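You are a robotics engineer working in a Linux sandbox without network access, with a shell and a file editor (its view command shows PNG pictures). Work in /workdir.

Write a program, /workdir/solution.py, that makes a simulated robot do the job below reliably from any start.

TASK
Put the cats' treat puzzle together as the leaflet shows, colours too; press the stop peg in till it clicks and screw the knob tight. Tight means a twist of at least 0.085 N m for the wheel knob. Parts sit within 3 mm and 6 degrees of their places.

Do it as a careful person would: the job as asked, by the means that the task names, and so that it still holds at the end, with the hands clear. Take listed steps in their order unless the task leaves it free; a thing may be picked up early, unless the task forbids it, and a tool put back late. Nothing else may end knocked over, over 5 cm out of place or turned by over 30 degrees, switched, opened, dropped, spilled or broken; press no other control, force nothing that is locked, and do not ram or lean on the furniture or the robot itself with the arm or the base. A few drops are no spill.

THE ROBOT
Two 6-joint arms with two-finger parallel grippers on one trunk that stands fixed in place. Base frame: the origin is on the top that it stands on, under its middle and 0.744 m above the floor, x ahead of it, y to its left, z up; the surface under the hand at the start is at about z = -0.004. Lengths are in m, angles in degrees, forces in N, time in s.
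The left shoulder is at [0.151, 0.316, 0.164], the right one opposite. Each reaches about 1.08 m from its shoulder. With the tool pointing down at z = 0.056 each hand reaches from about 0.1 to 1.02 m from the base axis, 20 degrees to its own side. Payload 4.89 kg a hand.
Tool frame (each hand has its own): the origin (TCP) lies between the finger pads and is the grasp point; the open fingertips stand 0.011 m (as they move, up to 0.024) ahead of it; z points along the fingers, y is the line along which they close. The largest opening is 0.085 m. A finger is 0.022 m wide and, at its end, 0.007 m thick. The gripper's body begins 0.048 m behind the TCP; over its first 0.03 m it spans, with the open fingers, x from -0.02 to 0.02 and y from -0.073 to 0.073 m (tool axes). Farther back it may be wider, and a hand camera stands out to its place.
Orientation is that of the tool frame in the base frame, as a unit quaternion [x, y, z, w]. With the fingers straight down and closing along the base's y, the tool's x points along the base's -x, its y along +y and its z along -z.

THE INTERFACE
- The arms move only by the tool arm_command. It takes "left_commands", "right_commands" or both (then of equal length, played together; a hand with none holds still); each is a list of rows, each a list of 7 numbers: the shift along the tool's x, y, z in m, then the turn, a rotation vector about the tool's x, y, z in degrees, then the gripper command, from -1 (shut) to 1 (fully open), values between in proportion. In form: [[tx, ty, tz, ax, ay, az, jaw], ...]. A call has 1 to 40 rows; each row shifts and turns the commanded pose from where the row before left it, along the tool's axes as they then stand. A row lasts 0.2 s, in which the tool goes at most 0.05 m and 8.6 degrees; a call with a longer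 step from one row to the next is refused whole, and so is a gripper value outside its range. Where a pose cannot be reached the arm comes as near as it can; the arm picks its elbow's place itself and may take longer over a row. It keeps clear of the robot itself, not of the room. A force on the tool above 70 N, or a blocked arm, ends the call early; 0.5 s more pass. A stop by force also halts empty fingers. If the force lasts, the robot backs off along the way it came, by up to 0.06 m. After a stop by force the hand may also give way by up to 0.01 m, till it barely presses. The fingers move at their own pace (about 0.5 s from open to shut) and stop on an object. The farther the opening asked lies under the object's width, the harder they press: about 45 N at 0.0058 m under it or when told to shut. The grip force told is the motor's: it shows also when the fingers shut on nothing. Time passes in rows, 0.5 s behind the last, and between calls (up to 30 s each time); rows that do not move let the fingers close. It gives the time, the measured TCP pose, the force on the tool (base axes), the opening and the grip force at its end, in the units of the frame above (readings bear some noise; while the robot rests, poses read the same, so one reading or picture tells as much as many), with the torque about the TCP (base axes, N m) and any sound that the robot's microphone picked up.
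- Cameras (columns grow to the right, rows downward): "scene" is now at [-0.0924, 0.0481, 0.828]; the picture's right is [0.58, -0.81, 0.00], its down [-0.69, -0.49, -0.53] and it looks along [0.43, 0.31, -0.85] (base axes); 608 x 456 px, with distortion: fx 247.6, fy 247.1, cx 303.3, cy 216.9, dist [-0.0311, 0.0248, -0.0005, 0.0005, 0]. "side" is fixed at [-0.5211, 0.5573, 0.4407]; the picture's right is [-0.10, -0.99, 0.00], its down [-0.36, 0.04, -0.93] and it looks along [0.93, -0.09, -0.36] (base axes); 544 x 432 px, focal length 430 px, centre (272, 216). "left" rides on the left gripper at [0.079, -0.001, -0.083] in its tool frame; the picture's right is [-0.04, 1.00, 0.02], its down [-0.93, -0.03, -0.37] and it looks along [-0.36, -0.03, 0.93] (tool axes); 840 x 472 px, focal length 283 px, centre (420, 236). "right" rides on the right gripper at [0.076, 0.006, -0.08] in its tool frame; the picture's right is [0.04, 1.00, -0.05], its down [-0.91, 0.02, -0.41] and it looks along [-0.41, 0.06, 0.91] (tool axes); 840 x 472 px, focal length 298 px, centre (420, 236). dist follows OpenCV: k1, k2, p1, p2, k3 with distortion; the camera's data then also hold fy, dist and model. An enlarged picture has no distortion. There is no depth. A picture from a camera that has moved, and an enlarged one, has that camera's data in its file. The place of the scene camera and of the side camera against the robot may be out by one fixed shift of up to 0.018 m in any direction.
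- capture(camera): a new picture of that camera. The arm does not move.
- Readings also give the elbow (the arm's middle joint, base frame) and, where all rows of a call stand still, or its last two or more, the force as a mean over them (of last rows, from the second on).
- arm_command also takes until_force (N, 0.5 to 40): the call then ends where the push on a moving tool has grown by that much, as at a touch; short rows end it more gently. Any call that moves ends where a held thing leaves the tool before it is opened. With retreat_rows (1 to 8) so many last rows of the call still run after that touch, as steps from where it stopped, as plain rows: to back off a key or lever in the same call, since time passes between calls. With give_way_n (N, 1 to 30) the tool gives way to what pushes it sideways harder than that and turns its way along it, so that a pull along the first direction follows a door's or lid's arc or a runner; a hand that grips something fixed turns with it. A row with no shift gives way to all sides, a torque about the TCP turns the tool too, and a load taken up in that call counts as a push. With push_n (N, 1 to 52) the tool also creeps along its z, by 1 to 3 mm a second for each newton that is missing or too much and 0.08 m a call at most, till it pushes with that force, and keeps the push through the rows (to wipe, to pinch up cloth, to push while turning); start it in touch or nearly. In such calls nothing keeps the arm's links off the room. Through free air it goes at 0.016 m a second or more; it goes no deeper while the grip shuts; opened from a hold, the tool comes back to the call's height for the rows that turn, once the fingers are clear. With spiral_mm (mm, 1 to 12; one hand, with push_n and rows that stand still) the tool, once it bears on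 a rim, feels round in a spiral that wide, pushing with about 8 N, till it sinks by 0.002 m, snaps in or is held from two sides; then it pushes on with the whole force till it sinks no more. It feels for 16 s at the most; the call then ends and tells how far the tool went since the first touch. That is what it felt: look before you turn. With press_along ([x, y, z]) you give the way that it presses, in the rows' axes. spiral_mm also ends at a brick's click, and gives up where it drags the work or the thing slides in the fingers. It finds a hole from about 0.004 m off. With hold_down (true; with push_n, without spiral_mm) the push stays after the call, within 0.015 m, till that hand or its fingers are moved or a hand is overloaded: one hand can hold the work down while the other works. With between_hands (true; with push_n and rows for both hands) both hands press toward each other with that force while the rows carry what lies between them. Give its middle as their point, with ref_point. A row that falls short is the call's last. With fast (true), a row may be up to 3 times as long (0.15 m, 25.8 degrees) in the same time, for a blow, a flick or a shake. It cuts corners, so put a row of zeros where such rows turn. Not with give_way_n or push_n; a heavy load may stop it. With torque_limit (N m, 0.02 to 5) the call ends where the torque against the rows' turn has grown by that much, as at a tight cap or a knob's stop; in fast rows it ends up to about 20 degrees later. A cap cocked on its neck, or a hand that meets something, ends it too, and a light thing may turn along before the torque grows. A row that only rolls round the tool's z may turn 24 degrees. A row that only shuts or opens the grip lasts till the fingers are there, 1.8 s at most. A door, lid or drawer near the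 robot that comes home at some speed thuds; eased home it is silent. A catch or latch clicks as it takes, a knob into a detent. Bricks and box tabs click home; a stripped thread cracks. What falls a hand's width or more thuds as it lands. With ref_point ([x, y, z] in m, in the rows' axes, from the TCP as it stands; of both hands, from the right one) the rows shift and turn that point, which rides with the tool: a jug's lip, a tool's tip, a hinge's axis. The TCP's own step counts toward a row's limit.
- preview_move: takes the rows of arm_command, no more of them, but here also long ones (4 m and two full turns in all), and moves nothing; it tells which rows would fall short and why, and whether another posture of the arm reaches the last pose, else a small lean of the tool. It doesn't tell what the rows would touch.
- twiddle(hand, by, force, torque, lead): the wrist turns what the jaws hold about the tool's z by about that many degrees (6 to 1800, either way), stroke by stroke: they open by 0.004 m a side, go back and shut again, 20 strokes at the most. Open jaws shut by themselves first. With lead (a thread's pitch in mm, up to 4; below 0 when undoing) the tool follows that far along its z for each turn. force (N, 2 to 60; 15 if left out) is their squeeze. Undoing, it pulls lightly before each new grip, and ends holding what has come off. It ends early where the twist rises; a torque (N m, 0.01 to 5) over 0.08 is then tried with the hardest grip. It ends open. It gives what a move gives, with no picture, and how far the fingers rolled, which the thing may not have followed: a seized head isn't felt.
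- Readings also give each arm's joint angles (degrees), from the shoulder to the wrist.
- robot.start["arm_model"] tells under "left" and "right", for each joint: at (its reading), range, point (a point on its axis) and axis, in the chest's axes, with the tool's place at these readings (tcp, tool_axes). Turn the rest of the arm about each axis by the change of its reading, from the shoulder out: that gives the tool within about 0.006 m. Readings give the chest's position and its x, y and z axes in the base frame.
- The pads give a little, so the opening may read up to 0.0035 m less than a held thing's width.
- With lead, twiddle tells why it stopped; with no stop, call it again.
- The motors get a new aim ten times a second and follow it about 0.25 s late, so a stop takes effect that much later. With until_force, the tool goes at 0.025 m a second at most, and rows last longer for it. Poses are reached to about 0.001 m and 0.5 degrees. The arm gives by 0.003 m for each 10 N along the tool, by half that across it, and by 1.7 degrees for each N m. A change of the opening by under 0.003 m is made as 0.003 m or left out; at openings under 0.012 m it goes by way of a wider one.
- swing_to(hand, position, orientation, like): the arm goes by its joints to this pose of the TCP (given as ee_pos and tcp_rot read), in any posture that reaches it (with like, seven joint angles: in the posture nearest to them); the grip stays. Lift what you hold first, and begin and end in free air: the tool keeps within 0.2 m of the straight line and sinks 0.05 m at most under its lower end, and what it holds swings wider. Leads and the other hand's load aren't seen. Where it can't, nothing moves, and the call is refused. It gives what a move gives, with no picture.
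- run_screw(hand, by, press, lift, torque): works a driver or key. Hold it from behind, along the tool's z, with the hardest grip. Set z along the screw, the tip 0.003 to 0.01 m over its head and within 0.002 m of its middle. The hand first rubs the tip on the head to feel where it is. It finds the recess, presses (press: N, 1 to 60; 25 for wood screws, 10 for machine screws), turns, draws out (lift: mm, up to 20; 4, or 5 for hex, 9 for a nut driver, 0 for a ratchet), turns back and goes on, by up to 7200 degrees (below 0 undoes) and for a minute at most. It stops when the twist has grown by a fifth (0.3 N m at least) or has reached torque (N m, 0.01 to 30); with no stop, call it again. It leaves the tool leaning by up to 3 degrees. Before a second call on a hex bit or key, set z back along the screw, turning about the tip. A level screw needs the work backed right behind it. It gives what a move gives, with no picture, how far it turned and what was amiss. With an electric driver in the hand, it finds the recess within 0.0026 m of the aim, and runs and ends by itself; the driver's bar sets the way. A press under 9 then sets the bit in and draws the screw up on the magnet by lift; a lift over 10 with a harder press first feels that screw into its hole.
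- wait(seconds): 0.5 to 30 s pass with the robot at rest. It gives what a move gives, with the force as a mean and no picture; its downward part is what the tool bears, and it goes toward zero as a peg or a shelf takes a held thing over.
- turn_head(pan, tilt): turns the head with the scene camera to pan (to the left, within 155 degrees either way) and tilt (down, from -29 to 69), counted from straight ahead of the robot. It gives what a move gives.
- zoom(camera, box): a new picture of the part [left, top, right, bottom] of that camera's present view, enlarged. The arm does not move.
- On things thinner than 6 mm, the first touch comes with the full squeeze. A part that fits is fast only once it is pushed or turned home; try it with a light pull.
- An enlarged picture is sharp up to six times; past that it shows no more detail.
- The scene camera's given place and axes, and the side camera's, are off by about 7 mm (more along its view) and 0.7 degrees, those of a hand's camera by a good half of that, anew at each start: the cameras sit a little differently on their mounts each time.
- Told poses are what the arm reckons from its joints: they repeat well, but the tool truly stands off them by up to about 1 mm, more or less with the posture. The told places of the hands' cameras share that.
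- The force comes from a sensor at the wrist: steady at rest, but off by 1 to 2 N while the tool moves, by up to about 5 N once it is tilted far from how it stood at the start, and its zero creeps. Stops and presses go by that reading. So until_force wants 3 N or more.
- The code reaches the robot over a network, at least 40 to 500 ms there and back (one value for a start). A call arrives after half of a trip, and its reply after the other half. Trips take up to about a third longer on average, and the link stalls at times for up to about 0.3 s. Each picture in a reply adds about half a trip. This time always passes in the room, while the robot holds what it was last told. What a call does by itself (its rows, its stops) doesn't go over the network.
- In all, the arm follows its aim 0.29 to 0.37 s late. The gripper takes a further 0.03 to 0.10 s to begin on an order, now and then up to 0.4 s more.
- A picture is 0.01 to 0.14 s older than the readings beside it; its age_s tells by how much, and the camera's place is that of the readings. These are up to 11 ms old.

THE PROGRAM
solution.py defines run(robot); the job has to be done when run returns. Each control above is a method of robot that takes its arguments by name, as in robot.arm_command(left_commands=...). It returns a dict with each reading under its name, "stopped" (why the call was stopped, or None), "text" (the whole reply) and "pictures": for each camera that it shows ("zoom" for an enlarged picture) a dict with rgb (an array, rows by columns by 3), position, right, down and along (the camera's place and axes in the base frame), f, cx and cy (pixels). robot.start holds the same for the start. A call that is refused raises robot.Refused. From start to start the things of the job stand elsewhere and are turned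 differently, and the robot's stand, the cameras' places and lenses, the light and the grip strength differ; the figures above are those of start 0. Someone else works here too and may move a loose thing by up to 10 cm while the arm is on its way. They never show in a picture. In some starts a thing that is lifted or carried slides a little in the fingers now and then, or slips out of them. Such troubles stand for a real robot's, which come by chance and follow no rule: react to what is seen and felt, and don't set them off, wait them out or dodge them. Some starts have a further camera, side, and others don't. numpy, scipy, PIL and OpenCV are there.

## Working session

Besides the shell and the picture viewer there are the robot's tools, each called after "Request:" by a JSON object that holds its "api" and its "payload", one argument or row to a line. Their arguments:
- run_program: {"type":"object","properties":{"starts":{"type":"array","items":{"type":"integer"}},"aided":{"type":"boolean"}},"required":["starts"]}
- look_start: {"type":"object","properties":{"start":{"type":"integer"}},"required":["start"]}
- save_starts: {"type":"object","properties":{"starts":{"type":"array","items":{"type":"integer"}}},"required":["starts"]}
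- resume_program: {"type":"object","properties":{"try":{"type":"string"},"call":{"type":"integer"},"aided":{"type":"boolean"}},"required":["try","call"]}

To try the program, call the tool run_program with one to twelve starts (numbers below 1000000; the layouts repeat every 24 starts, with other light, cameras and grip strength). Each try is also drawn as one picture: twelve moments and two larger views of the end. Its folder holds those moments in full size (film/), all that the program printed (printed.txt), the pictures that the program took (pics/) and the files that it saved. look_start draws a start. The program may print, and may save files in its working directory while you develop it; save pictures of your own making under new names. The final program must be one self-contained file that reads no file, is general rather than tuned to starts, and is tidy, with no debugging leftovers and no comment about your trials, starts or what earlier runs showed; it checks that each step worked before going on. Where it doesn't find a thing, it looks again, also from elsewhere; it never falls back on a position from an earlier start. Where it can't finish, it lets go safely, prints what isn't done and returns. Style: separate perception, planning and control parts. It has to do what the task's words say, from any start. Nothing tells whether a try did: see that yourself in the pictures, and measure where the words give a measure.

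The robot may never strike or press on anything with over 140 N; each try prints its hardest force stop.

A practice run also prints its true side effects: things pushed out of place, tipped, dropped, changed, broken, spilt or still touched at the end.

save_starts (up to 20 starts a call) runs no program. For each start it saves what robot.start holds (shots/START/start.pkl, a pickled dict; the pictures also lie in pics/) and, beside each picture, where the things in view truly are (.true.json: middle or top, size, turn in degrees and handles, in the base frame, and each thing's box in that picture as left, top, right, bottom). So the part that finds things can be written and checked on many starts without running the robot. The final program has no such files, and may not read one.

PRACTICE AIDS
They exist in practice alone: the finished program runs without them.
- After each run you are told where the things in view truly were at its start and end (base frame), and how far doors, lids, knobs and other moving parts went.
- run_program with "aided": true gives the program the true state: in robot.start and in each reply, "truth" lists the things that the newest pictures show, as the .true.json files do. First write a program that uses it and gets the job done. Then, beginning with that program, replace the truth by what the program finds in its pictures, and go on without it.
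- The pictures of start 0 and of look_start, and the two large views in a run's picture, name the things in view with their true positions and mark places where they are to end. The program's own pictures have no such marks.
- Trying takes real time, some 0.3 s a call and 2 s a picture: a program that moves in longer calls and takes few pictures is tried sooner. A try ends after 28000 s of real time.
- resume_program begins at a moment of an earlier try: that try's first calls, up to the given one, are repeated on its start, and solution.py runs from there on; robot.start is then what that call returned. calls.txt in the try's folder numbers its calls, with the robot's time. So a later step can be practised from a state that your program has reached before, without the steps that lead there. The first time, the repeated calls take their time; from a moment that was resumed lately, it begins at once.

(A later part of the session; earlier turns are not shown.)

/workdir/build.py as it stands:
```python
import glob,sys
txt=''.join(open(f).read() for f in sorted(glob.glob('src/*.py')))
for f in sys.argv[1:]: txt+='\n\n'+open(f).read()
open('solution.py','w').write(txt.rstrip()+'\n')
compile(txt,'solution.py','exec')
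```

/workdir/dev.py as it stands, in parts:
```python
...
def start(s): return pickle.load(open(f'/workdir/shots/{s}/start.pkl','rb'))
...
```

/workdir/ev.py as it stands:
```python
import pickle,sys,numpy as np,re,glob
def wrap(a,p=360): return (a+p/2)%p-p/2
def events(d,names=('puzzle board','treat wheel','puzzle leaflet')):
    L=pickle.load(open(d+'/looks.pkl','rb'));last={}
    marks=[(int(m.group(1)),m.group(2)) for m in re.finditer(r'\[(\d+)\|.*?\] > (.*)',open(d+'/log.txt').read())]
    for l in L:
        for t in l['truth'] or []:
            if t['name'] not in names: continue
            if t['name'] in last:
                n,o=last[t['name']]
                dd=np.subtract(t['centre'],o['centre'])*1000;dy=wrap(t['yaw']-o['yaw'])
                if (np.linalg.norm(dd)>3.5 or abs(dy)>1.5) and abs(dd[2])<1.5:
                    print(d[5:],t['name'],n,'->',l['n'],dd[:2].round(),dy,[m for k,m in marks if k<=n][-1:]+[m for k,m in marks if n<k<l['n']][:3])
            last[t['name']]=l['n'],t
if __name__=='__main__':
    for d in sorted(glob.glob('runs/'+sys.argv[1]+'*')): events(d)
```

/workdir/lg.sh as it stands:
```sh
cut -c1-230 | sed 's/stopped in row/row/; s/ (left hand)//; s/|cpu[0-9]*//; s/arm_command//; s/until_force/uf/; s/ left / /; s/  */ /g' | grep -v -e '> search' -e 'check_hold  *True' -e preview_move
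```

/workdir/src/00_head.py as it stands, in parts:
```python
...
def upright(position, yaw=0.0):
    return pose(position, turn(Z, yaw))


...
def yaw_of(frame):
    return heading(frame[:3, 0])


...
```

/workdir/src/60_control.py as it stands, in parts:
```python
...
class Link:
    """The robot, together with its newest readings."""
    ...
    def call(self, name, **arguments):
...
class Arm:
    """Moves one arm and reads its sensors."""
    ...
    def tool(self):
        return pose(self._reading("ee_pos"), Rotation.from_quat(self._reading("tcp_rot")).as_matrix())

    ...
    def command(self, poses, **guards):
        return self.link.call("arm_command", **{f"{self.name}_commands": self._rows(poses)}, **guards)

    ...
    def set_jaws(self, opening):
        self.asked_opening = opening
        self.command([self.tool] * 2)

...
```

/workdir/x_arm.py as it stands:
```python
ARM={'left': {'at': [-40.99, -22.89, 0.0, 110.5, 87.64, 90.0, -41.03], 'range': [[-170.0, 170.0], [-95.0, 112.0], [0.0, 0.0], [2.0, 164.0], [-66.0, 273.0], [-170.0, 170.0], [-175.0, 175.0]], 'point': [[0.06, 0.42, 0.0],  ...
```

Request:
{"api": "run_program", "payload": {
  "starts": [17,19,22,24,25,26,27,28,31,33,34,35],
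  "aided": true
}}

```text
start 17: the program ran to its end; ended at 1129 s after 553 calls; force stops 0; side effects: none; picture: runs/026_start17/film.png
truly, at the start (base frame, m): puzzle board middle [0.388, 0.351, 0.024], turned -126.0 degrees; blue slider middle [0.208, 0.212, 0.014], turned -131.0 degrees; treat cup middle [0.143, 0.15, 0.012], turned -111.0 degrees; blue dome middle [0.575, 0.489, 0.014], turned -144.0 degrees; yellow slider middle [0.329, 0.541, 0.014], turned -153.0 degrees; treat cup middle [0.405, 0.62, 0.012], turned -137.0 degrees; yellow dome middle [0.501, 0.577, 0.014], turned -144.0 degrees; red slider middle [0.147, 0.286, 0.014], turned -106.0 degrees; treat cup middle [0.415, 0.779, 0.012], turned -122.0 degrees; red dome middle [0.541, 0.698, 0.014], turned -141.0 degrees; treat wheel middle [0.277, 0.147, 0.005], turned -140.0 degrees; stop peg middle [0.19, 0.056, 0.012], turned -136.0 degrees; wheel knob middle [0.048, 0.164, 0.005], turned -148.0 degrees; puzzle leaflet middle [0.634, 0.229, 0.129], turned -117.0 degrees
truly, at the end (base frame, m): puzzle board middle [0.413, 0.343, 0.024], turned -141.0 degrees; blue slider middle [0.459, 0.447, 0.041], turned -141.0 degrees; treat cup middle [0.539, 0.382, 0.026], turned -57.0 degrees; blue dome middle [0.48, 0.335, 0.054], turned -135.0 degrees; yellow slider middle [0.417, 0.413, 0.041], turned -141.0 degrees; treat cup middle [0.481, 0.335, 0.026], turned 171.0 degrees; yellow dome middle [0.421, 0.289, 0.054], turned 179.0 degrees; red slider middle [0.374, 0.38, 0.041], turned -141.0 degrees; treat cup middle [0.422, 0.289, 0.026], turned 171.0 degrees; red dome middle [0.539, 0.381, 0.054], turned -176.0 degrees; treat wheel middle [0.358, 0.238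, 0.033], turned -142.0 degrees; stop peg middle [0.328, 0.343, 0.027], turned -72.0 degrees; wheel knob middle [0.358, 0.238, 0.052], turned 79.0 degrees; puzzle leaflet middle [0.637, 0.226, 0.129], turned -118.0 degrees
black knob: the board has moved
black knob: the board has moved
black knob: the board has moved
black knob: the board has moved
The puzzle is together.

start 19: the program ran to its end; ended at 726 s after 467 calls; force stops 0; side effects: none; picture: runs/026_start19/film.png
truly, at the start (base frame, m): puzzle board middle [0.299, 0.201, 0.021], turned -97.0 degrees; blue slider middle [0.271, 0.593, 0.012], turned 39.0 degrees; treat cup middle [0.331, 0.415, 0.01], turned -131.0 degrees; blue dome middle [0.474, 0.464, 0.012], turned -99.0 degrees; yellow slider middle [0.194, 0.506, 0.012], turned -6.0 degrees; treat cup middle [0.218, -0.117, 0.01], turned -100.0 degrees; yellow dome middle [0.282, 0.499, 0.012], turned -55.0 degrees; red slider middle [0.171, -0.035, 0.012], turned -96.0 degrees; treat cup middle [0.257, -0.049, 0.01], turned -99.0 degrees; red dome middle [0.339, 0.683, 0.012], turned -90.0 degrees; treat wheel middle [0.34, -0.062, 0.004], turned -54.0 degrees; stop peg middle [0.311, -0.183, 0.01], turned -149.0 degrees; wheel knob middle [0.112, -0.099, 0.004], turned -117.0 degrees; puzzle leaflet middle [0.606, 0.083, 0.128], turned -88.0 degrees
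truly, at the end (base frame, m): puzzle board middle [0.298, 0.201, 0.021], turned -97.0 degrees; blue slider middle [0.262, 0.296, 0.036], turned -96.0 degrees; treat cup middle [0.354, 0.302, 0.023], turned -153.0 degrees; blue dome middle [0.345, 0.237, 0.047], turned -137.0 degrees; yellow slider middle [0.257, 0.248, 0.036], turned -95.0 degrees; treat cup middle [0.336, 0.172, 0.023], turned -62.0 degrees; yellow dome middle [0.336, 0.172, 0.047], turned -108.0 degrees; red slider middle [0.251, 0.201, 0.036], turned 83.0 degrees; treat cup middle [0.346, 0.237, 0.023], turned -60.0 degrees; red dome middle [0.354, 0.302, 0.047], turned -144.0 degrees; treat wheel middle [0.328, 0.1, 0.029], turned -98.0 degrees; stop peg middle [0.244, 0.149, 0.023], turned 165.0 degrees; wheel knob middle [0.328, 0.1, 0.046], turned -158.0 degrees
The puzzle is together.

start 22: the program ran to its end; ended at 850 s after 471 calls; force stops 0; side effects: none; picture: runs/026_start22/film.png
truly, at the start (base frame, m): puzzle board middle [0.384, 0.227, 0.025], turned -146.0 degrees; blue slider middle [0.156, 0.308, 0.015], turned -136.0 degrees; treat cup middle [0.377, 0.588, 0.014], turned -164.0 degrees; blue dome middle [0.494, 0.422, 0.016], turned -149.0 degrees; yellow slider middle [0.434, 0.481, 0.015], turned 174.0 degrees; treat cup middle [0.023, 0.176, 0.014], turned -150.0 degrees; yellow dome middle [0.489, 0.565, 0.016], turned -143.0 degrees; red slider middle [0.098, 0.268, 0.015], turned -86.0 degrees; treat cup middle [0.543, 0.493, 0.014], turned -156.0 degrees; red dome middle [0.613, 0.663, 0.016], turned -128.0 degrees; treat wheel middle [0.217, 0.045, 0.008], turned -174.0 degrees; stop peg middle [0.112, 0.021, 0.014], turned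 -116.0 degrees; wheel knob middle [0.082, 0.114, 0.008], turned -116.0 degrees; puzzle leaflet middle [0.622, 0.122, 0.136], turned -149.0 degrees
truly, at the end (base frame, m): puzzle board middle [0.381, 0.227, 0.025], turned -148.0 degrees; blue slider middle [0.431, 0.314, 0.04], turned -146.0 degrees; treat cup middle [0.494, 0.249, 0.027], turned 124.0 degrees; blue dome middle [0.438, 0.215, 0.05], turned -176.0 degrees; yellow slider middle [0.391, 0.289, 0.04], turned -146.0 degrees; treat cup middle [0.385, 0.18, 0.027], turned -103.0 degrees; yellow dome middle [0.385, 0.179, 0.05], turned 174.0 degrees; red slider middle [0.351, 0.264, 0.04], turned 33.0 degrees; treat cup middle [0.439, 0.215, 0.027], turned 131.0 degrees; red dome middle [0.493, 0.249, 0.05], turned -170.0 degrees; treat wheel middle [0.324, 0.142, 0.032], turned -148.0 degrees; stop peg middle [0.308, 0.236, 0.027], turned -80.0 degrees; wheel knob middle [0.324, 0.141, 0.049], turned -59.0 degrees
The puzzle is together.

start 24: the program ran to its end; ended at 980 s after 507 calls; force stops 0; side effects: none; picture: runs/026_start24/film.png
truly, at the start (base frame, m): puzzle board middle [0.391, 0.407, 0.024], turned -124.0 degrees; blue slider middle [0.18, 0.08, 0.014], turned -177.0 degrees; treat cup middle [0.265, 0.048, 0.011], turned -135.0 degrees; blue dome middle [0.41, 0.684, 0.014], turned -142.0 degrees; yellow slider middle [0.087, 0.276, 0.014], turned -127.0 degrees; treat cup middle [0.668, 0.463, 0.011], turned -104.0 degrees; yellow dome middle [0.698, 0.601, 0.014], turned -134.0 degrees; red slider middle [0.209, 0.256, 0.014], turned -126.0 degrees; treat cup middle [0.453, 0.752, 0.011], turned -126.0 degrees; red dome middle [0.69,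 0.765, 0.014], turned -118.0 degrees; treat wheel middle [0.306, 0.181, 0.005], turned -123.0 degrees; stop peg middle [0.516, 0.568, 0.011], turned -106.0 degrees; wheel knob middle [0.044, 0.181, 0.005], turned 173.0 degrees; puzzle leaflet middle [0.56, 0.138, 0.123], turned -141.0 degrees
truly, at the end (base frame, m): puzzle board middle [0.394, 0.406, 0.024], turned -125.0 degrees; blue slider middle [0.409, 0.518, 0.041], turned -127.0 degrees; treat cup middle [0.416, 0.357, 0.026], turned -95.0 degrees; blue dome middle [0.46, 0.417, 0.053], turned -178.0 degrees; yellow slider middle [0.378, 0.474, 0.041], turned -125.0 degrees; treat cup middle [0.459, 0.417, 0.026], turned -109.0 degrees; yellow dome middle [0.417, 0.357, 0.053], turned -155.0 degrees; red slider middle [0.347, 0.431, 0.041], turned -124.0 degrees; treat cup middle [0.503, 0.477, 0.026], turned -162.0 degrees; red dome middle [0.503, 0.477, 0.053], turned -138.0 degrees; treat wheel middle [0.371, 0.292, 0.032], turned -126.0 degrees; stop peg middle [0.314, 0.383, 0.026], turned -92.0 degrees; wheel knob middle [0.371, 0.292, 0.051], turned 137.0 degrees; puzzle leaflet middle [0.56, 0.138, 0.123], turned -141.0 degrees
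The puzzle is together.

start 25: the program ran to its end; ended at 713 s after 473 calls; force stops 0; side effects: none; picture: runs/026_start25/film.png
truly, at the start (base frame, m): puzzle board middle [0.458, 0.379, 0.023], turned -132.0 degrees; yellow slider middle [0.589, 0.58, 0.013], turned 30.0 degrees; treat cup middle [0.682, 0.596, 0.011], turned -87.0 degrees; yellow dome middle [0.696, 0.691, 0.013], turned -131.0 degrees; blue slider middle [0.482, 0.618, 0.013], turned -58.0 degrees; treat cup middle [0.111, 0.202, 0.011], turned -177.0 degrees; blue dome middle [0.213, 0.225, 0.013], turned -150.0 degrees; red slider middle [0.094, 0.287, 0.013], turned -169.0 degrees; treat cup middle [0.542, 0.714, 0.011], turned -94.0 degrees; red dome middle [0.722, 0.502, 0.013], turned -108.0 degrees; treat wheel middle [0.295, 0.158, 0.004], turned -149.0 degrees; stop peg middle [0.184, 0.136, 0.011], turned -119.0 degrees; wheel knob middle [0.114, 0.062, 0.004], turned -132.0 degrees; puzzle leaflet middle [0.702, 0.188, 0.127], turned -126.0 degrees
truly, at the end (base frame, m): puzzle board middle [0.456, 0.379, 0.023], turned -133.0 degrees; yellow slider middle [0.485, 0.487, 0.04], turned 47.0 degrees; treat cup middle [0.573, 0.436, 0.025], turned -100.0 degrees; yellow dome middle [0.523, 0.381, 0.052], turned -144.0 degrees; blue slider middle [0.449, 0.449, 0.04], turned -131.0 degrees; treat cup middle [0.474, 0.328, 0.025], turned -116.0 degrees; blue dome middle [0.473, 0.328, 0.052], turned -132.0 degrees; red slider middle [0.414, 0.41, 0.04], turned -131.0 degrees; treat cup middle [0.523, 0.381, 0.025], turned -121.0 degrees; red dome middle [0.572, 0.436, 0.052], turned -107.0 degrees; treat wheel middle [0.419, 0.268, 0.032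], turned -133.0 degrees; stop peg middle [0.374, 0.367, 0.026], turned -36.0 degrees; wheel knob middle [0.419, 0.268, 0.051], turned -158.0 degrees
red dome: the red dome is not where it was
The puzzle is together.

start 26: the program ran to its end; ended at 694 s after 471 calls; force stops 0; side effects: none; picture: runs/026_start26/film.png
truly, at the start (base frame, m): puzzle board middle [0.42, 0.414, 0.022], turned -129.0 degrees; blue slider middle [0.212, 0.456, 0.011], turned -179.0 degrees; treat cup middle [0.644, 0.579, 0.009], turned -177.0 degrees; blue dome middle [0.626, 0.515, 0.012], turned -111.0 degrees; yellow slider middle [0.045, 0.182, 0.011], turned 172.0 degrees; treat cup middle [0.457, 0.713, 0.009], turned -108.0 degrees; yellow dome middle [0.383, 0.645, 0.012], turned -118.0 degrees; red slider middle [0.161, 0.351, 0.011], turned -158.0 degrees; treat cup middle [0.536, 0.634, 0.009], turned -132.0 degrees; red dome middle [0.722, 0.641, 0.012], turned -113.0 degrees; treat wheel middle [0.287, 0.166, 0.003], turned -81.0 degrees; stop peg middle [0.204, 0.067, 0.009], turned -147.0 degrees; wheel knob middle [0.02, 0.109, 0.003], turned -159.0 degrees; puzzle leaflet middle [0.72, 0.299, 0.118], turned -123.0 degrees
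truly, at the end (base frame, m): puzzle board middle [0.418, 0.414, 0.022], turned -130.0 degrees; blue slider middle [0.442, 0.525, 0.039], turned -133.0 degrees; treat cup middle [0.438, 0.364, 0.024], turned 153.0 degrees; blue dome middle [0.485, 0.42, 0.051], turned -118.0 degrees; yellow slider middle [0.407, 0.483, 0.039], turned -132.0 degrees; treat cup middle [0.485, 0.42, 0.024], turned -128.0 degrees; yellow dome middle [0.437, 0.363, 0.051], turned -172.0 degrees; red slider middle [0.373, 0.442, 0.039], turned -131.0 degrees; treat cup middle [0.532, 0.477, 0.024], turned -156.0 degrees; red dome middle [0.531, 0.476, 0.051], turned -126.0 degrees; treat wheel middle [0.385, 0.302, 0.03], turned -130.0 degrees; stop peg middle [0.336, 0.398, 0.024], turned -47.0 degrees; wheel knob middle [0.385, 0.302, 0.049], turned 74.0 degrees
The puzzle is together.

start 27: the program ran to its end; ended at 934 s after 543 calls; force stops 0; side effects: none; picture: runs/026_start27/film.png
truly, at the start (base frame, m): puzzle board middle [0.359, 0.333, 0.025], turned -127.0 degrees; blue slider middle [0.36, 0.662, 0.015], turned 146.0 degrees; treat cup middle [0.585, 0.653, 0.013], turned -159.0 degrees; blue dome middle [0.194, 0.123, 0.015], turned -120.0 degrees; yellow slider middle [0.026, 0.194, 0.015], turned -148.0 degrees; treat cup middle [0.567, 0.465, 0.013], turned -127.0 degrees; yellow dome middle [0.308, 0.571, 0.015], turned -145.0 degrees; red slider middle [0.167, 0.211, 0.015], turned -32.0 degrees; treat cup middle [0.517, 0.671, 0.013], turned -125.0 degrees; red dome middle [0.427, 0.609, 0.015], turned -137.0 degrees; treat wheel middle [0.277, 0.119, 0.007], turned -138.0 degrees; stop peg middle [0.111, 0.16, 0.013],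 turned -165.0 degrees; wheel knob middle [0.066, 0.068, 0.006], turned -87.0 degrees; puzzle leaflet middle [0.571, 0.122, 0.132], turned -139.0 degrees
truly, at the end (base frame, m): puzzle board middle [0.357, 0.334, 0.025], turned -127.0 degrees; blue slider middle [0.375, 0.444, 0.042], turned 52.0 degrees; treat cup middle [0.379, 0.285, 0.027], turned 149.0 degrees; blue dome middle [0.423, 0.342, 0.054], turned -68.0 degrees; yellow slider middle [0.344, 0.402, 0.042], turned -128.0 degrees; treat cup middle [0.467, 0.4, 0.027], turned -119.0 degrees; yellow dome middle [0.379, 0.284, 0.054], turned 148.0 degrees; red slider middle [0.311, 0.36, 0.042], turned 52.0 degrees; treat cup middle [0.423, 0.342, 0.027], turned -164.0 degrees; red dome middle [0.467, 0.4, 0.054], turned -160.0 degrees; treat wheel middle [0.33, 0.221, 0.034], turned -127.0 degrees; stop peg middle [0.277, 0.314, 0.028], turned -66.0 degrees; wheel knob middle [0.33, 0.221, 0.053], turned 63.0 degrees; puzzle leaflet middle [0.571, 0.122, 0.132], turned -139.0 degrees
black knob: the black knob is not where it was
The puzzle is together.

start 28: the program ran to its end; ended at 826 s after 581 calls; force stops 0; side effects: none; picture: runs/026_start28/film.png
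truly, at the start (base frame, m): puzzle board middle [0.39, 0.313, 0.02], turned -126.0 degrees; blue slider middle [0.436, 0.684, 0.011], turned -75.0 degrees; treat cup middle [0.38, 0.532, 0.009], turned -107.0 degrees; blue dome middle [0.608, 0.474, 0.012], turned -106.0 degrees; yellow slider middle [0.149, 0.027, 0.011], turned -134.0 degrees; treat cup middle [0.177, 0.299, 0.009], turned -113.0 degrees; yellow dome middle [0.581, 0.623, 0.012], turned -117.0 degrees; red slider middle [0.18, 0.142, 0.011], turned -29.0 degrees; treat cup middle [0.48, 0.767, 0.009], turned -151.0 degrees; red dome middle [0.586, 0.771, 0.012], turned -132.0 degrees; treat wheel middle [0.29, 0.138, 0.004], turned -142.0 degrees; stop peg middle [0.107, 0.171, 0.009], turned -96.0 degrees; wheel knob middle [0.014, 0.168, 0.003], turned -156.0 degrees; puzzle leaflet middle [0.699, 0.24, 0.133], turned -118.0 degrees
truly, at the end (base frame, m): puzzle board middle [0.388, 0.314, 0.02], turned -127.0 degrees; blue slider middle [0.404, 0.413, 0.036], turned -124.0 degrees; treat cup middle [0.408, 0.269, 0.022], turned -160.0 degrees; blue dome middle [0.447, 0.322, 0.046], turned -128.0 degrees; yellow slider middle [0.375, 0.376, 0.036], turned 54.0 degrees; treat cup middle [0.487, 0.375, 0.022], turned 166.0 degrees; yellow dome middle [0.408, 0.27, 0.046], turned -155.0 degrees; red slider middle [0.346, 0.337, 0.036], turned 54.0 degrees; treat cup middle [0.448, 0.322, 0.022], turned 156.0 degrees; red dome middle [0.488, 0.375, 0.046], turned -165.0 degrees; treat wheel middle [0.364, 0.211, 0.028], turned -127.0 degrees; stop peg middle [0.315, 0.295, 0.023], turned 8.0 degrees; wheel knob middle [0.364, 0.211, 0.045], turned -44.0 degrees
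black knob: the black knob has moved
The puzzle is together.

start 31: the program ran to its end; ended at 984 s after 528 calls; force stops 0; side effects: none; picture: runs/026_start31/film.png
truly, at the start (base frame, m): puzzle board middle [0.252, 0.257, 0.024], turned -126.0 degrees; blue slider middle [0.519, 0.53, 0.015], turned 44.0 degrees; treat cup middle [-0.025, 0.108, 0.013], turned -100.0 degrees; blue dome middle [0.349, 0.423, 0.015], turned -126.0 degrees; yellow slider middle [0.297, 0.554, 0.015], turned 16.0 degrees; treat cup middle [0.031, -0.121, 0.013], turned -159.0 degrees; yellow dome middle [0.478, 0.391, 0.015], turned -140.0 degrees; red slider middle [0.404, 0.486, 0.015], turned 5.0 degrees; treat cup middle [0.095, 0.067, 0.013], turned -105.0 degrees; red dome middle [0.396, 0.58, 0.015], turned -150.0 degrees; treat wheel middle [0.156, -0.043, 0.007], turned -124.0 degrees; wheel knob middle [0.045, -0.21, 0.007], turned -106.0 degrees; puzzle leaflet middle [0.457, -0.026, 0.142], turned -141.0 degrees
truly, at the end (base frame, m): puzzle board middle [0.25, 0.257, 0.024], turned -126.0 degrees; blue slider middle [0.266, 0.36, 0.04], turned 52.0 degrees; treat cup middle [0.311, 0.266, 0.026], turned -61.0 degrees; blue dome middle [0.311, 0.267, 0.051], turned -162.0 degrees; yellow slider middle [0.236, 0.321, 0.04], turned -126.0 degrees; treat cup middle [0.272, 0.212, 0.026], turned -153.0 degrees; yellow dome middle [0.271, 0.212, 0.051], turned -177.0 degrees; red slider middle [0.207, 0.281, 0.04], turned -127.0 degrees; treat cup middle [0.351, 0.321, 0.026], turned -5.0 degrees; red dome middle [0.351, 0.321, 0.051], turned 173.0 degrees; treat wheel middle [0.227, 0.153, 0.032], turned -126.0 degrees;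 stop peg middle [0.176, 0.238, 0.027], turned -78.0 degrees; wheel knob middle [0.227, 0.153, 0.049], turned -41.0 degrees
black knob: the black knob is not where it was
The puzzle is together.

start 33: the program ran to its end; ended at 833 s after 472 calls; force stops 0; side effects: none; picture: runs/026_start33/film.png
truly, at the start (base frame, m): puzzle board middle [0.466, 0.305, 0.023], turned -115.0 degrees; blue slider middle [0.554, 0.691, 0.014], turned 93.0 degrees; treat cup middle [0.609, 0.477, 0.012], turned -152.0 degrees; blue dome middle [0.101, 0.108, 0.014], turned -103.0 degrees; yellow slider middle [0.603, 0.636, 0.014], turned 41.0 degrees; treat cup middle [0.497, 0.608, 0.012], turned -179.0 degrees; yellow dome middle [0.427, 0.58, 0.014], turned -131.0 degrees; red slider middle [0.087, 0.26, 0.014], turned -146.0 degrees; treat cup middle [0.244, 0.174, 0.012], turned -161.0 degrees; red dome middle [0.645, 0.754, 0.014], turned -153.0 degrees; treat wheel middle [0.3, 0.123, 0.006], turned -171.0 degrees; stop peg middle [0.269, 0.036, 0.012], turned -155.0 degrees; wheel knob middle [0.171, 0.057, 0.005], turned -110.0 degrees; puzzle leaflet middle [0.658, 0.146, 0.135], turned -131.0 degrees
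truly, at the end (base frame, m): puzzle board middle [0.464, 0.305, 0.023], turned -116.0 degrees; blue slider middle [0.461, 0.409, 0.039], turned 66.0 degrees; treat cup middle [0.552, 0.386, 0.025], turned -163.0 degrees; blue dome middle [0.522, 0.325, 0.05], turned -26.0 degrees; yellow slider middle [0.44, 0.365, 0.039], turned 63.0 degrees; treat cup middle [0.493, 0.264, 0.025], turned 125.0 degrees; yellow dome middle [0.493, 0.264, 0.05], turned 177.0 degrees; red slider middle [0.419, 0.321, 0.039], turned -117.0 degrees; treat cup middle [0.522, 0.325, 0.025], turned -119.0 degrees; red dome middle [0.552, 0.386, 0.05], turned 166.0 degrees; treat wheel middle [0.461, 0.196, 0.031], turned -116.0 degrees; stop peg middle [0.394, 0.272, 0.026], turned -54.0 degrees; wheel knob middle [0.461, 0.197, 0.049], turned -159.0 degrees
The puzzle is together.

start 34: the program ran to its end; ended at 783 s after 521 calls; force stops 0; side effects: none; picture: runs/026_start34/film.png
truly, at the start (base frame, m): puzzle board middle [0.245, 0.055, 0.019], turned -90.0 degrees; red slider middle [0.048, -0.106, 0.01], turned -82.0 degrees; treat cup middle [0.268, 0.502, 0.008], turned -124.0 degrees; red dome middle [0.337, 0.256, 0.011], turned -136.0 degrees; blue slider middle [0.182, -0.189, 0.01], turned -79.0 degrees; treat cup middle [0.208, 0.307, 0.008], turned -101.0 degrees; blue dome middle [0.264, -0.183, 0.011], turned -72.0 degrees; yellow slider middle [0.105, 0.178, 0.01], turned -101.0 degrees; treat cup middle [0.211, 0.402, 0.008], turned -68.0 degrees; yellow dome middle [0.239, -0.252, 0.011], turned -132.0 degrees; treat wheel middle [0.35, -0.218, 0.003], turned -104.0 degrees; stop peg middle [0.364, 0.4, 0.008], turned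 -119.0 degrees; wheel knob middle [0.08, -0.292, 0.002], turned -92.0 degrees; puzzle leaflet middle [0.606, 0.056, 0.128], turned -90.0 degrees
truly, at the end (base frame, m): puzzle board middle [0.278, 0.063, 0.019], turned -108.0 degrees; red slider middle [0.259, 0.162, 0.035], turned -106.0 degrees; treat cup middle [0.331, 0.091, 0.022], turned 158.0 degrees; red dome middle [0.33, 0.091, 0.046], turned 176.0 degrees; blue slider middle [0.245, 0.117, 0.035], turned -106.0 degrees; treat cup middle [0.352, 0.155, 0.022], turned -119.0 degrees; blue dome middle [0.311, 0.028, 0.046], turned -74.0 degrees; yellow slider middle [0.231, 0.071, 0.035], turned -106.0 degrees; treat cup middle [0.311, 0.028, 0.022], turned -131.0 degrees; yellow dome middle [0.352, 0.154, 0.046], turned -120.0 degrees; treat wheel middle [0.289, -0.042, 0.027], turned -107.0 degrees; stop peg middle [0.215, 0.021, 0.022], turned 110.0 degrees; wheel knob middle [0.289, -0.042, 0.044], turned -53.0 degrees
black knob: the board has moved
black knob: the board has moved
The puzzle is together.

start 35: the program ran to its end; ended at 990 s after 539 calls; force stops 0; side effects: none; picture: runs/026_start35/film.png
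truly, at the start (base frame, m): puzzle board middle [0.413, 0.414, 0.023], turned -131.0 degrees; blue slider middle [0.2, 0.291, 0.013], turned -136.0 degrees; treat cup middle [0.334, 0.65, 0.011], turned -93.0 degrees; blue dome middle [0.655, 0.703, 0.013], turned -137.0 degrees; yellow slider middle [0.021, 0.224, 0.013], turned -150.0 degrees; treat cup middle [0.406, 0.763, 0.011], turned -125.0 degrees; yellow dome middle [0.486, 0.699, 0.013], turned -148.0 degrees; red slider middle [0.094, 0.303, 0.013], turned -124.0 degrees; treat cup middle [0.474, 0.798, 0.011], turned -141.0 degrees; red dome middle [0.612, 0.613, 0.013], turned -155.0 degrees; treat wheel middle [0.247, 0.159, 0.005], turned -152.0 degrees; stop peg middle [0.22, 0.237, 0.011], turned -108.0 degrees; wheel knob middle [0.058, 0.056, 0.004], turned -135.0 degrees; puzzle leaflet middle [0.652, 0.292, 0.134], turned -127.0 degrees
truly, at the end (base frame, m): puzzle board middle [0.411, 0.414, 0.023], turned -132.0 degrees; blue slider middle [0.438, 0.524, 0.04], turned -133.0 degrees; treat cup middle [0.528, 0.473, 0.026], turned -135.0 degrees; blue dome middle [0.478, 0.418, 0.053], turned -154.0 degrees; yellow slider middle [0.403, 0.484, 0.04], turned -132.0 degrees; treat cup middle [0.479, 0.418, 0.026], turned -166.0 degrees; yellow dome middle [0.429, 0.363, 0.053], turned -176.0 degrees; red slider middle [0.367, 0.443, 0.04], turned -132.0 degrees; treat cup middle [0.429, 0.363, 0.026], turned 177.0 degrees; red dome middle [0.528, 0.473, 0.053], turned -168.0 degrees; treat wheel middle [0.376, 0.302, 0.032], turned -132.0 degrees; stop peg middle [0.329, 0.401, 0.026], turned -35.0 degrees; wheel knob middle [0.375, 0.302, 0.051], turned -14.0 degrees; puzzle leaflet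 middle [0.652, 0.292, 0.134], turned -127.0 degrees
black stop peg: the black stop peg slid in the fingers
The puzzle is together.
```

```bash
cd /workdir && ls runs/026_start17 runs/026_start17/film; for s in 17 34; do echo == $s; awk '/complete black knob/{f=1} f' runs/026_start$s/log.txt | sh lg.sh | sed "s/'hand': //; s/, 'lead': 1.0//" | grep -v -e 'in hand' -e approach -e 'slider' -e dome | cut -c1-190; done
```

```text
runs/026_start17:
calls.txt
film
film.png
log.txt
looks.pkl
pics
printed.txt
solution.py

runs/026_start17/film:
00_0s.png
01_45s.png
02_79s.png
03_117s.png
04_169s.png
05_241s.png
06_370s.png
07_518s.png
08_672s.png
09_826s.png
10_993s.png
11_1129s.png
== 17
[403|661s] > complete black knob
[403|661s] > take black knob
[403|661s] > take black knob
[406|667s] inspect black knob True err [ 0.38 -0.53 -0.11] yaw 0.0 tilt 0/0.0 sc 0.84
[409|672s] inspect black knob True err [ 0.32 -0.33 0. ] yaw 0.0 tilt 0/0.0 sc 0.81
[413|680s] > set_aside 
[421|694s] {'uf': 3.0} [0.04, 0.1387, 0.0258] F [0.0, 0.4, 0.3] open 0.0281 ['row 22: FORCE']
[424|698s] inspect black knob True err [ 0.81 0.2 -0.14] yaw 0.0 tilt 0/0.0 sc 0.91
[424|698s] > take black knob
[428|702s] inspect black knob True err [ 0.56 0.18 -0.05] yaw 0.0 tilt 0/0.0 sc 0.98
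[431|707s] inspect black knob True err [ 0.49 -0.03 0.13] yaw 0.0 tilt 0/0.0 sc 0.87
[436|716s] > insert black knob
[440|724s] track_board black knob True err [0.28 0.82] -0.2 z -0.2
[444|728s] track_board black knob True err [-0.15 0.72] -0.1 z -0.2
[447|735s] {'uf': 4} [0.3629, 0.2355, 0.0774] F [0.0, 1.2, -3.5] open 0.0284 ['row 7: FORCE']
[449|738s] lower short 2.4
[450|758s] twiddle {'left', 'by': 360, 'force': 5, 'torque': 0.04} [0.3634, 0.2351, 0.0762] F [-0.3, 1.7, -1.3] tq -0.01 open 0.0419 ['fingers rolled: 360.0']
[451|760s] > screw_tight black knob
[454|767s] track_board True err [-0.08 0.81] 0.1 z -0.2
[455|767s] inspect black knob True err [ 0. 1.29 -1.1 ] yaw 0.0 tilt 0/0.0 sc 0.93
[458|826s] twiddle {'left', 'by': 900, 'force': 5, 'torque': 0.04} [0.362, 0.2362, 0.0731] F [-0.5, 0.9, -0.9] tq 0.00 open 0.0419 ['fingers rolled: 900.0']
[463|895s] twiddle {'left', 'by': 900, 'force': 5, 'torque': 0.04} [0.361, 0.2362, 0.0699] F [-0.4, 1.0, -1.0] tq -0.01 open 0.0416 ['fingers rolled: 900.0']
[468|931s] twiddle {'left', 'by': 900, 'force': 5, 'torque': 0.04} [0.361, 0.2354, 0.069] F [-0.1, 1.3, -0.5] tq 0.01 open 0.0416 ['fingers rolled: 213.0', 'stopped: the twist at the wrist r
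[470|934s] {'torque_limit': 0.2} [0.3607, 0.2354, 0.0692] F [-0.1, 1.0, -0.6] tq 0.09 open 0.0281 ['row 3: the torque grew by the amount asked']
[472|938s] > touch_top black knob
[475|942s] track_board False err [0.22 0.46] -0.2 z -0.2
[475|942s] !! SETBACK the board has moved
[475|942s] > screw_tight black knob
[478|948s] track_board True err [0.03 0.54] -0.3 z -0.2
[479|948s] inspect black knob True err [0.55 0.21 0.3 ] yaw 0.0 tilt 0/0.0 sc 0.98
[483|968s] twiddle {'left', 'by': 900, 'force': 5, 'torque': 0.04} [0.3604, 0.2361, 0.0704] F [-0.6, 1.5, -0.5] tq 0.00 open 0.0419 ['fingers rolled: 0.0', 'stopped: the twist at the wrist r
[485|973s] {'torque_limit': 0.2} [0.3603, 0.2361, 0.0706] F [0.1, 0.9, -1.6] tq 0.09 open 0.0284 ['row 8: the torque grew by the amount asked']
[487|977s] > touch_top black knob
[490|982s] track_board False err [0.09 0.34] -0.3 z -0.2
[490|982s] !! SETBACK the board has moved
[490|982s] > screw_tight black knob
[493|990s] track_board True err [-0.38 0.65] -0.3 z -0.2
[494|990s] inspect black knob True err [0.26 0.48 0.42] yaw 0.0 tilt 0/0.0 sc 0.99
[498|1009s] twiddle {'left', 'by': 900, 'force': 5, 'torque': 0.04} [0.3599, 0.237, 0.071] F [0.2, 0.7, -0.8] tq -0.01 open 0.0419 ['fingers rolled: 0.0', 'stopped: the twist at the wrist ro
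[500|1014s] {'torque_limit': 0.2} [0.3597, 0.2371, 0.0712] F [0.2, 1.0, -1.0] tq 0.12 open 0.0284 ['row 8: the torque grew by the amount asked']
[502|1018s] > touch_top black knob
[505|1021s] track_board False err [0.04 0.64] 0.4 z -0.2
[505|1021s] !! SETBACK the board has moved
[505|1021s] > screw_tight black knob
[508|1025s] track_board True err [0.39 0.29] 0.3 z -0.2
[509|1025s] inspect black knob True err [ 0.54 -0.27 0.56] yaw 0.0 tilt 0/0.0 sc 0.99
[512|1043s] twiddle {'left', 'by': 900, 'force': 5, 'torque': 0.04} [0.3596, 0.2368, 0.0706] F [-0.9, 1.1, -0.8] tq 0.00 open 0.0416 ['fingers rolled: 1.0', 'stopped: the twist at the wrist 
[514|1048s] {'torque_limit': 0.2} [0.3594, 0.2369, 0.0708] F [0.4, 0.9, -0.2] tq 0.07 open 0.0281 ['row 9: the torque grew by the amount asked']
[516|1052s] > touch_top black knob
[519|1057s] track_board False err [0.35 0.05] 0.0 z -0.2
[519|1057s] !! SETBACK the board has moved
[519|1057s] > screw_tight black knob
[522|1062s] track_board True err [0.26 0.03] -0.1 z -0.2
[523|1062s] inspect black knob True err [0.1 0.53 0.63] yaw 0.0 tilt 0/0.0 sc 0.96
[526|1081s] twiddle {'left', 'by': 900, 'force': 5, 'torque': 0.04} [0.3584, 0.2375, 0.0708] F [0.2, 0.9, -1.0] tq -0.01 open 0.0416 ['fingers rolled: 1.0', 'stopped: the twist at the wrist 
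[528|1085s] {'torque_limit': 0.2} [0.3582, 0.2376, 0.0709] F [-0.9, 1.0, -0.7] tq 0.08 open 0.0281 ['row 6: the torque grew by the amount asked']
[530|1089s] > touch_top black knob
[533|1094s] track_board True err [0.05 0.55] -0.3 z -0.2
[538|1105s] {'uf': 3.0} [0.3526, 0.2387, 0.0861] F [0.4, 0.9, -0.6] open 0.0 ['row 16: FORCE']
[540|1107s] track_board True err [0.09 0.18] -0.4 z -0.2
[541|1107s] inspect black knob True err [0.41 0.03 0.41] yaw 0.0 tilt 0/0.0 sc 0.96
[541|1107s] check_seat black knob off [-0.22 0.1 0.08] -0.0
[545|1116s] track_board True err [-0.25 0.04] -0.4 z -0.2
[551|1116s] disturbed []
[553|1128s] end
== 34
[410|496s] > complete black knob
[410|496s] > take black knob
[410|496s] > take black knob
[413|501s] inspect black knob True err [-0.41 0.61 0.15] yaw 0.0 tilt 0/0.0 sc 0.95
[416|505s] inspect black knob True err [-0.36 0.8 0.17] yaw 0.0 tilt 0/0.0 sc 0.92
[419|509s] > set_aside 
[422|511s] check_hold False grip 54.5 err [-0.69 0.49 0.68] yaw 0.0 tilt 0/0.1 sc 1.00 open -0.0
[427|520s] {'uf': 3.0} [0.1441, -0.2556, 0.0234] F [0.2, 1.1, -0.1] open 0.0255 ['row 23: FORCE']
[430|523s] inspect black knob True err [-0.42 0.31 0.25] yaw 0.0 tilt 0/0.0 sc 0.97
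[430|523s] > take black knob
[434|526s] inspect black knob True err [-0.13 -0.12 0.31] yaw 0.0 tilt 0/0.0 sc 0.92
[437|530s] inspect black knob True err [-0.62 1.51 0.35] yaw 0.0 tilt 0/0.0 sc 0.83
[440|534s] > insert black knob
[444|540s] track_board black knob True err [-0.39 -0.14] -0.1 z 0.0
[448|542s] track_board black knob True err [-0.12 -0.01] -0.1 z 0.0
[450|546s] {'uf': 4} [0.2878, -0.0426, 0.0708] F [0.2, -0.1, 0.1] open 0.0248 ['row 8: FORCE']
[451|548s] lower short 0.6
[452|566s] twiddle {'left', 'by': 360, 'force': 5, 'torque': 0.04} [0.2882, -0.0417, 0.0676] F [0.4, 0.6, -0.2] tq 0.02 open 0.0375 ['fingers rolled: 360.0']
[453|568s] > screw_tight black knob
[456|574s] track_board True err [-0. -0.26] 0.1 z 0.0
[457|574s] inspect black knob True err [-0.37 0.33 -0.08] yaw 0.0 tilt 0/0.0 sc 0.93
[460|629s] twiddle {'left', 'by': 900, 'force': 5, 'torque': 0.04} [0.2882, -0.0418, 0.0646] F [-0.1, 0.8, -0.3] tq 0.01 open 0.0375 ['fingers rolled: 900.0']
[465|685s] twiddle {'left', 'by': 900, 'force': 5, 'torque': 0.04} [0.2876, -0.0417, 0.0633] F [0.2, -0.5, -0.1] tq -0.01 open 0.0375 ['fingers rolled: 579.0', 'stopped: the twist at the wri
[467|688s] {'torque_limit': 0.2} [0.2875, -0.0417, 0.0635] F [-0.1, -0.5, -0.5] tq 0.16 open 0.0248 ['row 5: the torque grew by the amount asked']
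[469|692s] > touch_top black knob
[472|695s] track_board False err [ 0.45 -0.67] 0.0 z 0.0
[472|695s] !! SETBACK the board has moved
[472|695s] > screw_tight black knob
[475|701s] track_board True err [0.8 0.36] 0.0 z 0.0
[476|701s] inspect black knob True err [0.14 0.38 0.09] yaw 0.0 tilt 0/0.0 sc 0.99
[479|716s] twiddle {'left', 'by': 900, 'force': 5, 'torque': 0.04} [0.2883, -0.0414, 0.0637] F [0.1, 0.0, -0.1] tq 0.04 open 0.038 ['fingers rolled: 0.0', 'stopped: the twist at the wrist ro
[481|721s] {'torque_limit': 0.2} [0.2882, -0.0414, 0.0639] F [-0.1, 0.0, 0.2] tq 0.19 open 0.0253 ['row 10: the torque grew by the amount asked']
[483|724s] > touch_top black knob
[486|728s] track_board False err [ 0. -1.2] 0.2 z 0.0
[486|728s] !! SETBACK the board has moved
[486|728s] > screw_tight black knob
[489|734s] track_board True err [-0.09 -0.61] 0.2 z 0.0
[490|734s] inspect black knob True err [-0.62 -0.26 0.11] yaw 0.0 tilt 0/0.0 sc 0.99
[495|750s] twiddle {'left', 'by': 900, 'force': 5, 'torque': 0.04} [0.2891, -0.0417, 0.0629] F [-0.6, 0.0, 0.1] tq 0.03 open 0.0375 ['fingers rolled: 1.0', 'stopped: the twist at the wrist r
[497|755s] {'torque_limit': 0.2} [0.289, -0.0417, 0.063] F [-0.6, 0.2, -0.2] tq 0.15 open 0.0248 ['row 9: the torque grew by the amount asked']
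[499|758s] > touch_top black knob
[502|761s] track_board True err [-0.11 -0.62] 0.3 z 0.0
[506|769s] {'uf': 3.0} [0.2893, -0.0425, 0.0762] F [0.0, 0.2, 0.1] open 0.0 ['row 15: FORCE']
[508|771s] track_board True err [-0.12 -0.73] 0.3 z 0.0
[509|771s] inspect black knob True err [ 0.05 -0.7 0.1 ] yaw 0.0 tilt 0/0.0 sc 0.97
[509|771s] check_seat black knob off [0.15 0.1 0.04] 0.0
[513|777s] track_board True err [-0.49 -0.43] 0.3 z 0.0
[519|777s] disturbed []
[521|783s] end
```

```bash
cd /workdir && python3 ev.py 026; python3 ev.py 024; for d in runs/026_* runs/024_*; do echo $d $(grep -o "rolled: [0-9]*\|row [0-9]* (left hand): the torque\|tq [0-9.]* open 0.02" $d/log.txt | sed 's/rolled: //; s/ (left.*//; s/ open.*//' | tr '\n' ' ') $(grep -o 'grip [0-9.]*' $d/log.txt | tail -1); done; cat > x_test.py <<'E'
def run(robot):
    robot.start.setdefault('arm_model',ARM)
    link=Link(robot);arm=Arm(link,'left');arm.asked_opening=arm.opening
    def st(tag,r):
        T=robot.capture(camera='left')['truth']
        print(tag,r['time_s'],r.get('fingers rolled'),(r['stopped'] or '')[:250],'tq',r['left_ft_torque'][2],'yaw %.1f'%yaw_of(arm.tool),[t['yaw'] for t in T if t['name'] in('puzzle board','wheel knob')],re.findall('heard.*',r['text']))
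    st('start',link.readings)
    for k in range(2):
        r=link.call('twiddle',hand='left',by=900,torque=0.02,lead=1.0,force=2);st('tw',r)
E
python3 build.py x_arm.py x_test.py
```

```text
026_start17 puzzle board 455 -> 475 [ 4. -1.] -3.0 ['screw_tight black knob', 'touch_top black knob']
026_start17 treat wheel 455 -> 475 [-3.  0.] -4.0 ['screw_tight black knob', 'touch_top black knob']
026_start17 puzzle board 479 -> 490 [ 8. -2.] -4.0 ['screw_tight black knob', 'touch_top black knob']
026_start17 treat wheel 479 -> 490 [0. 0.] -4.0 ['screw_tight black knob', 'touch_top black knob']
026_start17 puzzle board 494 -> 505 [ 7. -3.] -5.0 ['screw_tight black knob', 'touch_top black knob']
026_start17 treat wheel 494 -> 505 [-1.  1.] -4.0 ['screw_tight black knob', 'touch_top black knob']
026_start17 puzzle board 509 -> 519 [ 6. -2.] -3.0 ['screw_tight black knob', 'touch_top black knob']
026_start17 treat wheel 509 -> 519 [-1.  0.] -3.0 ['screw_tight black knob', 'touch_top black knob']
026_start17 puzzle leaflet 509 -> 519 [ 3. -3.] -1.0 ['screw_tight black knob', 'touch_top black knob']
026_start22 treat wheel 432 -> 452 [-3.  2.] -1.0 ['screw_tight black knob', 'touch_top black knob']
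026_start24 treat wheel 468 -> 488 [0. 0.] -2.0 ['screw_tight black knob', 'touch_top black knob']
026_start28 treat wheel 547 -> 562 [-4.  0.] -1.0 ['screw_tight black knob', 'touch_top black knob']
026_start31 treat wheel 489 -> 509 [-3.  2.] -1.0 ['screw_tight black knob', 'touch_top black knob']
026_start34 puzzle board 457 -> 472 [18.  6.] -11.0 ['screw_tight black knob', 'touch_top black knob']
026_start34 treat wheel 457 -> 472 [-1.  0.] -12.0 ['screw_tight black knob', 'touch_top black knob']
026_start34 puzzle board 476 -> 486 [10.  2.] -5.0 ['screw_tight black knob', 'touch_top black knob']
026_start34 treat wheel 476 -> 486 [ 1. -1.] -4.0 ['screw_tight black knob', 'touch_top black knob']
026_start34 puzzle board 490 -> 502 [4. 0.] -2.0 ['screw_tight black knob', 'touch_top black knob']
026_start34 treat wheel 490 -> 502 [0. 0.] -2.0 ['screw_tight black knob', 'touch_top black knob']
024_start20 treat wheel 391 -> 394 [61. -4.] 0.0 ['take green wheel']
runs/026_start17 360 900 900 213 tq 0.09 row 3 0 tq 0.09 row 8 0 tq 0.12 row 8 1 tq 0.07 row 9 1 tq 0.08 row 6 grip 83.0
runs/026_start19 360 900 707 tq 0.03 row 24 grip 34.6
runs/026_start22 360 900 900 18 tq 0.07 row 26 grip 29.5
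runs/026_start24 360 900 900 131 tq 0.20 row 3 grip 85.9
runs/026_start25 360 900 717 tq 0.08 row 35 grip 50.9
runs/026_start26 360 900 802 tq 0.02 row 30 grip 50.1
runs/026_start27 360 900 900 9 tq 0.13 row 17 grip 60.0
runs/026_start28 360 900 539 tq 0.18 row 22 grip 81.4
runs/026_start31 360 900 900 18 tq 0.11 row 26 grip 35.6
runs/026_start33 360 900 900 188 tq 0.14 row 13 grip 47.2
runs/026_start34 360 900 579 tq 0.16 row 5 0 tq 0.19 row 10 1 tq 0.15 row 9 grip 54.3
runs/026_start35 360 900 900 28 tq 0.12 row 22 grip 77.7
runs/024_start12 360 900 900 381 tq 0.12 row 30 grip 35.2
runs/024_start16 360 900 900 133 tq 0.12 row 27 grip 74.0
runs/024_start17 grip 85.0
runs/024_start18 360 900 900 0 tq 0.13 row 8 grip 76.1
runs/024_start19 grip 34.9
runs/024_start20 360 900 544 tq 0.17 row 32 grip 50.2
runs/024_start21 360 900 583 tq 0.16 row 21 grip 51.5
runs/024_start22 grip 29.9
runs/024_start23 360 900 900 267 tq 0.12 row 33 grip 45.1
runs/024_start5 360 900 900 323 tq 0.17 row 6 grip 52.5
runs/024_start6 360 900 900 314 tq 0.12 row 30 grip 85.2
runs/024_start8 360 900 900 37 tq 0.10 row 31 grip 74.6
```

Request:
{"api": "resume_program", "payload": {
  "try": "026_start34",
  "call": 464,
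  "aided": true
}}

```text
start 34: the program ran to its end; ended at 697 s after 5 calls; force stops 0; side effects: the hand isn't clear of tp wheel; picture: runs/027_start34/film.png
truly, at the start (base frame, m): puzzle board middle [0.245, 0.055, 0.019], turned -90.0 degrees; red slider middle [0.048, -0.106, 0.01], turned -82.0 degrees; treat cup middle [0.268, 0.502, 0.008], turned -124.0 degrees; red dome middle [0.337, 0.256, 0.011], turned -136.0 degrees; blue slider middle [0.182, -0.189, 0.01], turned -79.0 degrees; treat cup middle [0.208, 0.307, 0.008], turned -101.0 degrees; blue dome middle [0.264, -0.183, 0.011], turned -72.0 degrees; yellow slider middle [0.105, 0.178, 0.01], turned -101.0 degrees; treat cup middle [0.211, 0.402, 0.008], turned -68.0 degrees; yellow dome middle [0.239, -0.252, 0.011], turned -132.0 degrees; treat wheel middle [0.35, -0.218, 0.003], turned -104.0 degrees; stop peg middle [0.364, 0.4, 0.008], turned -119.0 degrees; wheel knob middle [0.08, -0.292, 0.002], turned -92.0 degrees; puzzle leaflet middle [0.606, 0.056, 0.128], turned -90.0 degrees
truly, at the end (base frame, m): puzzle board middle [0.246, 0.055, 0.019], turned -89.0 degrees; red slider middle [0.198, 0.144, 0.035], turned -87.0 degrees; treat cup middle [0.289, 0.098, 0.022], turned 176.0 degrees; red dome middle [0.288, 0.098, 0.046], turned -166.0 degrees; blue slider middle [0.198, 0.096, 0.035], turned -88.0 degrees; treat cup middle [0.288, 0.165, 0.022], turned -101.0 degrees; blue dome middle [0.288, 0.032, 0.046], turned -56.0 degrees; yellow slider middle [0.199, 0.049, 0.035], turned -88.0 degrees; treat cup middle [0.288, 0.032, 0.022], turned -113.0 degrees; yellow dome middle [0.288, 0.164, 0.046], turned -103.0 degrees; treat wheel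 middle [0.289, -0.041, 0.027], turned -89.0 degrees; stop peg middle [0.199, -0.004, 0.022], turned 128.0 degrees; wheel knob middle [0.29, -0.041, 0.045], turned -17.0 degrees; puzzle leaflet middle [0.606, 0.056, 0.128], turned -90.0 degrees
start 644.7 None  tq 0.01 yaw -119.9 [-90.0, -159.0] []
tw 685.0 560.0 the twist at the wrist rose to the torque asked for tq 0.03 yaw 89.7 [-89.0, -14.0] []
tw 696.4 1.0 the twist at the wrist rose to the torque asked for tq 0.04 yaw 87.7 [-89.0, -17.0] []
```

```bash
cd /workdir && grep torque_limit runs/026_start26/log.txt | cut -c1-150; cat > x_test.py <<'E'
def run(robot):
    robot.start.setdefault('arm_model',ARM)
    link=Link(robot);arm=Arm(link,'left');arm.asked_opening=arm.opening
    def st(tag,r):
        T=robot.capture(camera='left')['truth']
        print(tag,(r['stopped'] or '')[:50],'tq',r['left_ft_torque'][2],'yaw %.1f'%yaw_of(arm.tool),[t['yaw'] for t in T if t['name'] in('puzzle board','wheel knob')],re.findall('heard.*',r['text']))
    st('start',link.readings)
    arm.set_jaws(0.038);st('open',link.readings)
    arm.set_jaws(0.019);st('shut',link.readings)
    for k in range(9):
        r=arm.command([arm.tool@upright(0*Z,-0.6)]*2);st('undo',r)
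    for k in range(3):
        r=arm.command([arm.tool@upright(0*Z,-4)]*2);st('undo',r)
E
python3 build.py x_arm.py x_test.py
```

```text
[447|668s|cpu40]       arm_command {'torque_limit': 0.2} [0.3851, 0.3019, 0.0656] F [0.4, 0.1, -0.1] tq 0.02 open 0.0272 ['stopped in row 30 (left han
```

Request:
{"api": "resume_program", "payload": {
  "try": "026_start26",
  "call": 447,
  "aided": true
}}

```text
start 26: the program ran to its end; ended at 685 s after 29 calls; force stops 0; side effects: tp knob is still touched; picture: runs/028_start26/film.png
truly, at the start (base frame, m): puzzle board middle [0.42, 0.414, 0.022], turned -129.0 degrees; blue slider middle [0.212, 0.456, 0.011], turned -179.0 degrees; treat cup middle [0.644, 0.579, 0.009], turned -177.0 degrees; blue dome middle [0.626, 0.515, 0.012], turned -111.0 degrees; yellow slider middle [0.045, 0.182, 0.011], turned 172.0 degrees; treat cup middle [0.457, 0.713, 0.009], turned -108.0 degrees; yellow dome middle [0.383, 0.645, 0.012], turned -118.0 degrees; red slider middle [0.161, 0.351, 0.011], turned -158.0 degrees; treat cup middle [0.536, 0.634, 0.009], turned -132.0 degrees; red dome middle [0.722, 0.641, 0.012], turned -113.0 degrees; treat wheel middle [0.287, 0.166, 0.003], turned -81.0 degrees; stop peg middle [0.204, 0.067, 0.009], turned -147.0 degrees; wheel knob middle [0.02, 0.109, 0.003], turned -159.0 degrees; puzzle leaflet middle [0.72, 0.299, 0.118], turned -123.0 degrees
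truly, at the end (base frame, m): puzzle board middle [0.418, 0.415, 0.022], turned -130.0 degrees; blue slider middle [0.442, 0.525, 0.039], turned -133.0 degrees; treat cup middle [0.437, 0.364, 0.024], turned 153.0 degrees; blue dome middle [0.485, 0.42, 0.051], turned -118.0 degrees; yellow slider middle [0.407, 0.483, 0.039], turned -132.0 degrees; treat cup middle [0.484, 0.42, 0.024], turned -128.0 degrees; yellow dome middle [0.437, 0.363, 0.051], turned -172.0 degrees; red slider middle [0.373, 0.442, 0.039], turned -131.0 degrees; treat cup middle [0.532, 0.477, 0.024], turned -156.0 degrees; red dome middle [0.531, 0.476, 0.051], turned -126.0 degrees; treat wheel middle [0.385, 0.302, 0.03], turned -130.0 degrees; stop peg middle [0.336, 0.398, 0.024], turned -47.0 degrees; wheel knob middle [0.385, 0.302, 0.05], turned 91.0 degrees; puzzle leaflet middle [0.72, 0.299, 0.118], turned -123.0 degrees
start stopped in row 30 (left hand): the torque grew by  tq 0.02 yaw 179.0 [-130.0, 74.0] []
open  tq 0.0 yaw 179.0 [-130.0, 74.0] []
shut  tq -0.01 yaw 179.0 [-130.0, 74.0] []
undo  tq -0.12 yaw 179.4 [-130.0, 74.0] []
undo  tq -0.12 yaw -179.8 [-130.0, 75.0] []
undo  tq -0.11 yaw -179.5 [-130.0, 75.0] []
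undo  tq -0.09 yaw -178.6 [-130.0, 76.0] []
undo  tq -0.1 yaw -178.3 [-130.0, 76.0] []
undo  tq -0.13 yaw -177.4 [-130.0, 77.0] []
undo  tq -0.11 yaw -177.0 [-130.0, 78.0] []
undo  tq -0.13 yaw -176.2 [-130.0, 78.0] []
undo  tq -0.12 yaw -175.8 [-130.0, 79.0] []
undo  tq -0.09 yaw -171.5 [-130.0, 83.0] []
undo  tq -0.1 yaw -167.7 [-130.0, 87.0] []
undo  tq -0.07 yaw -163.4 [-130.0, 91.0] []
```

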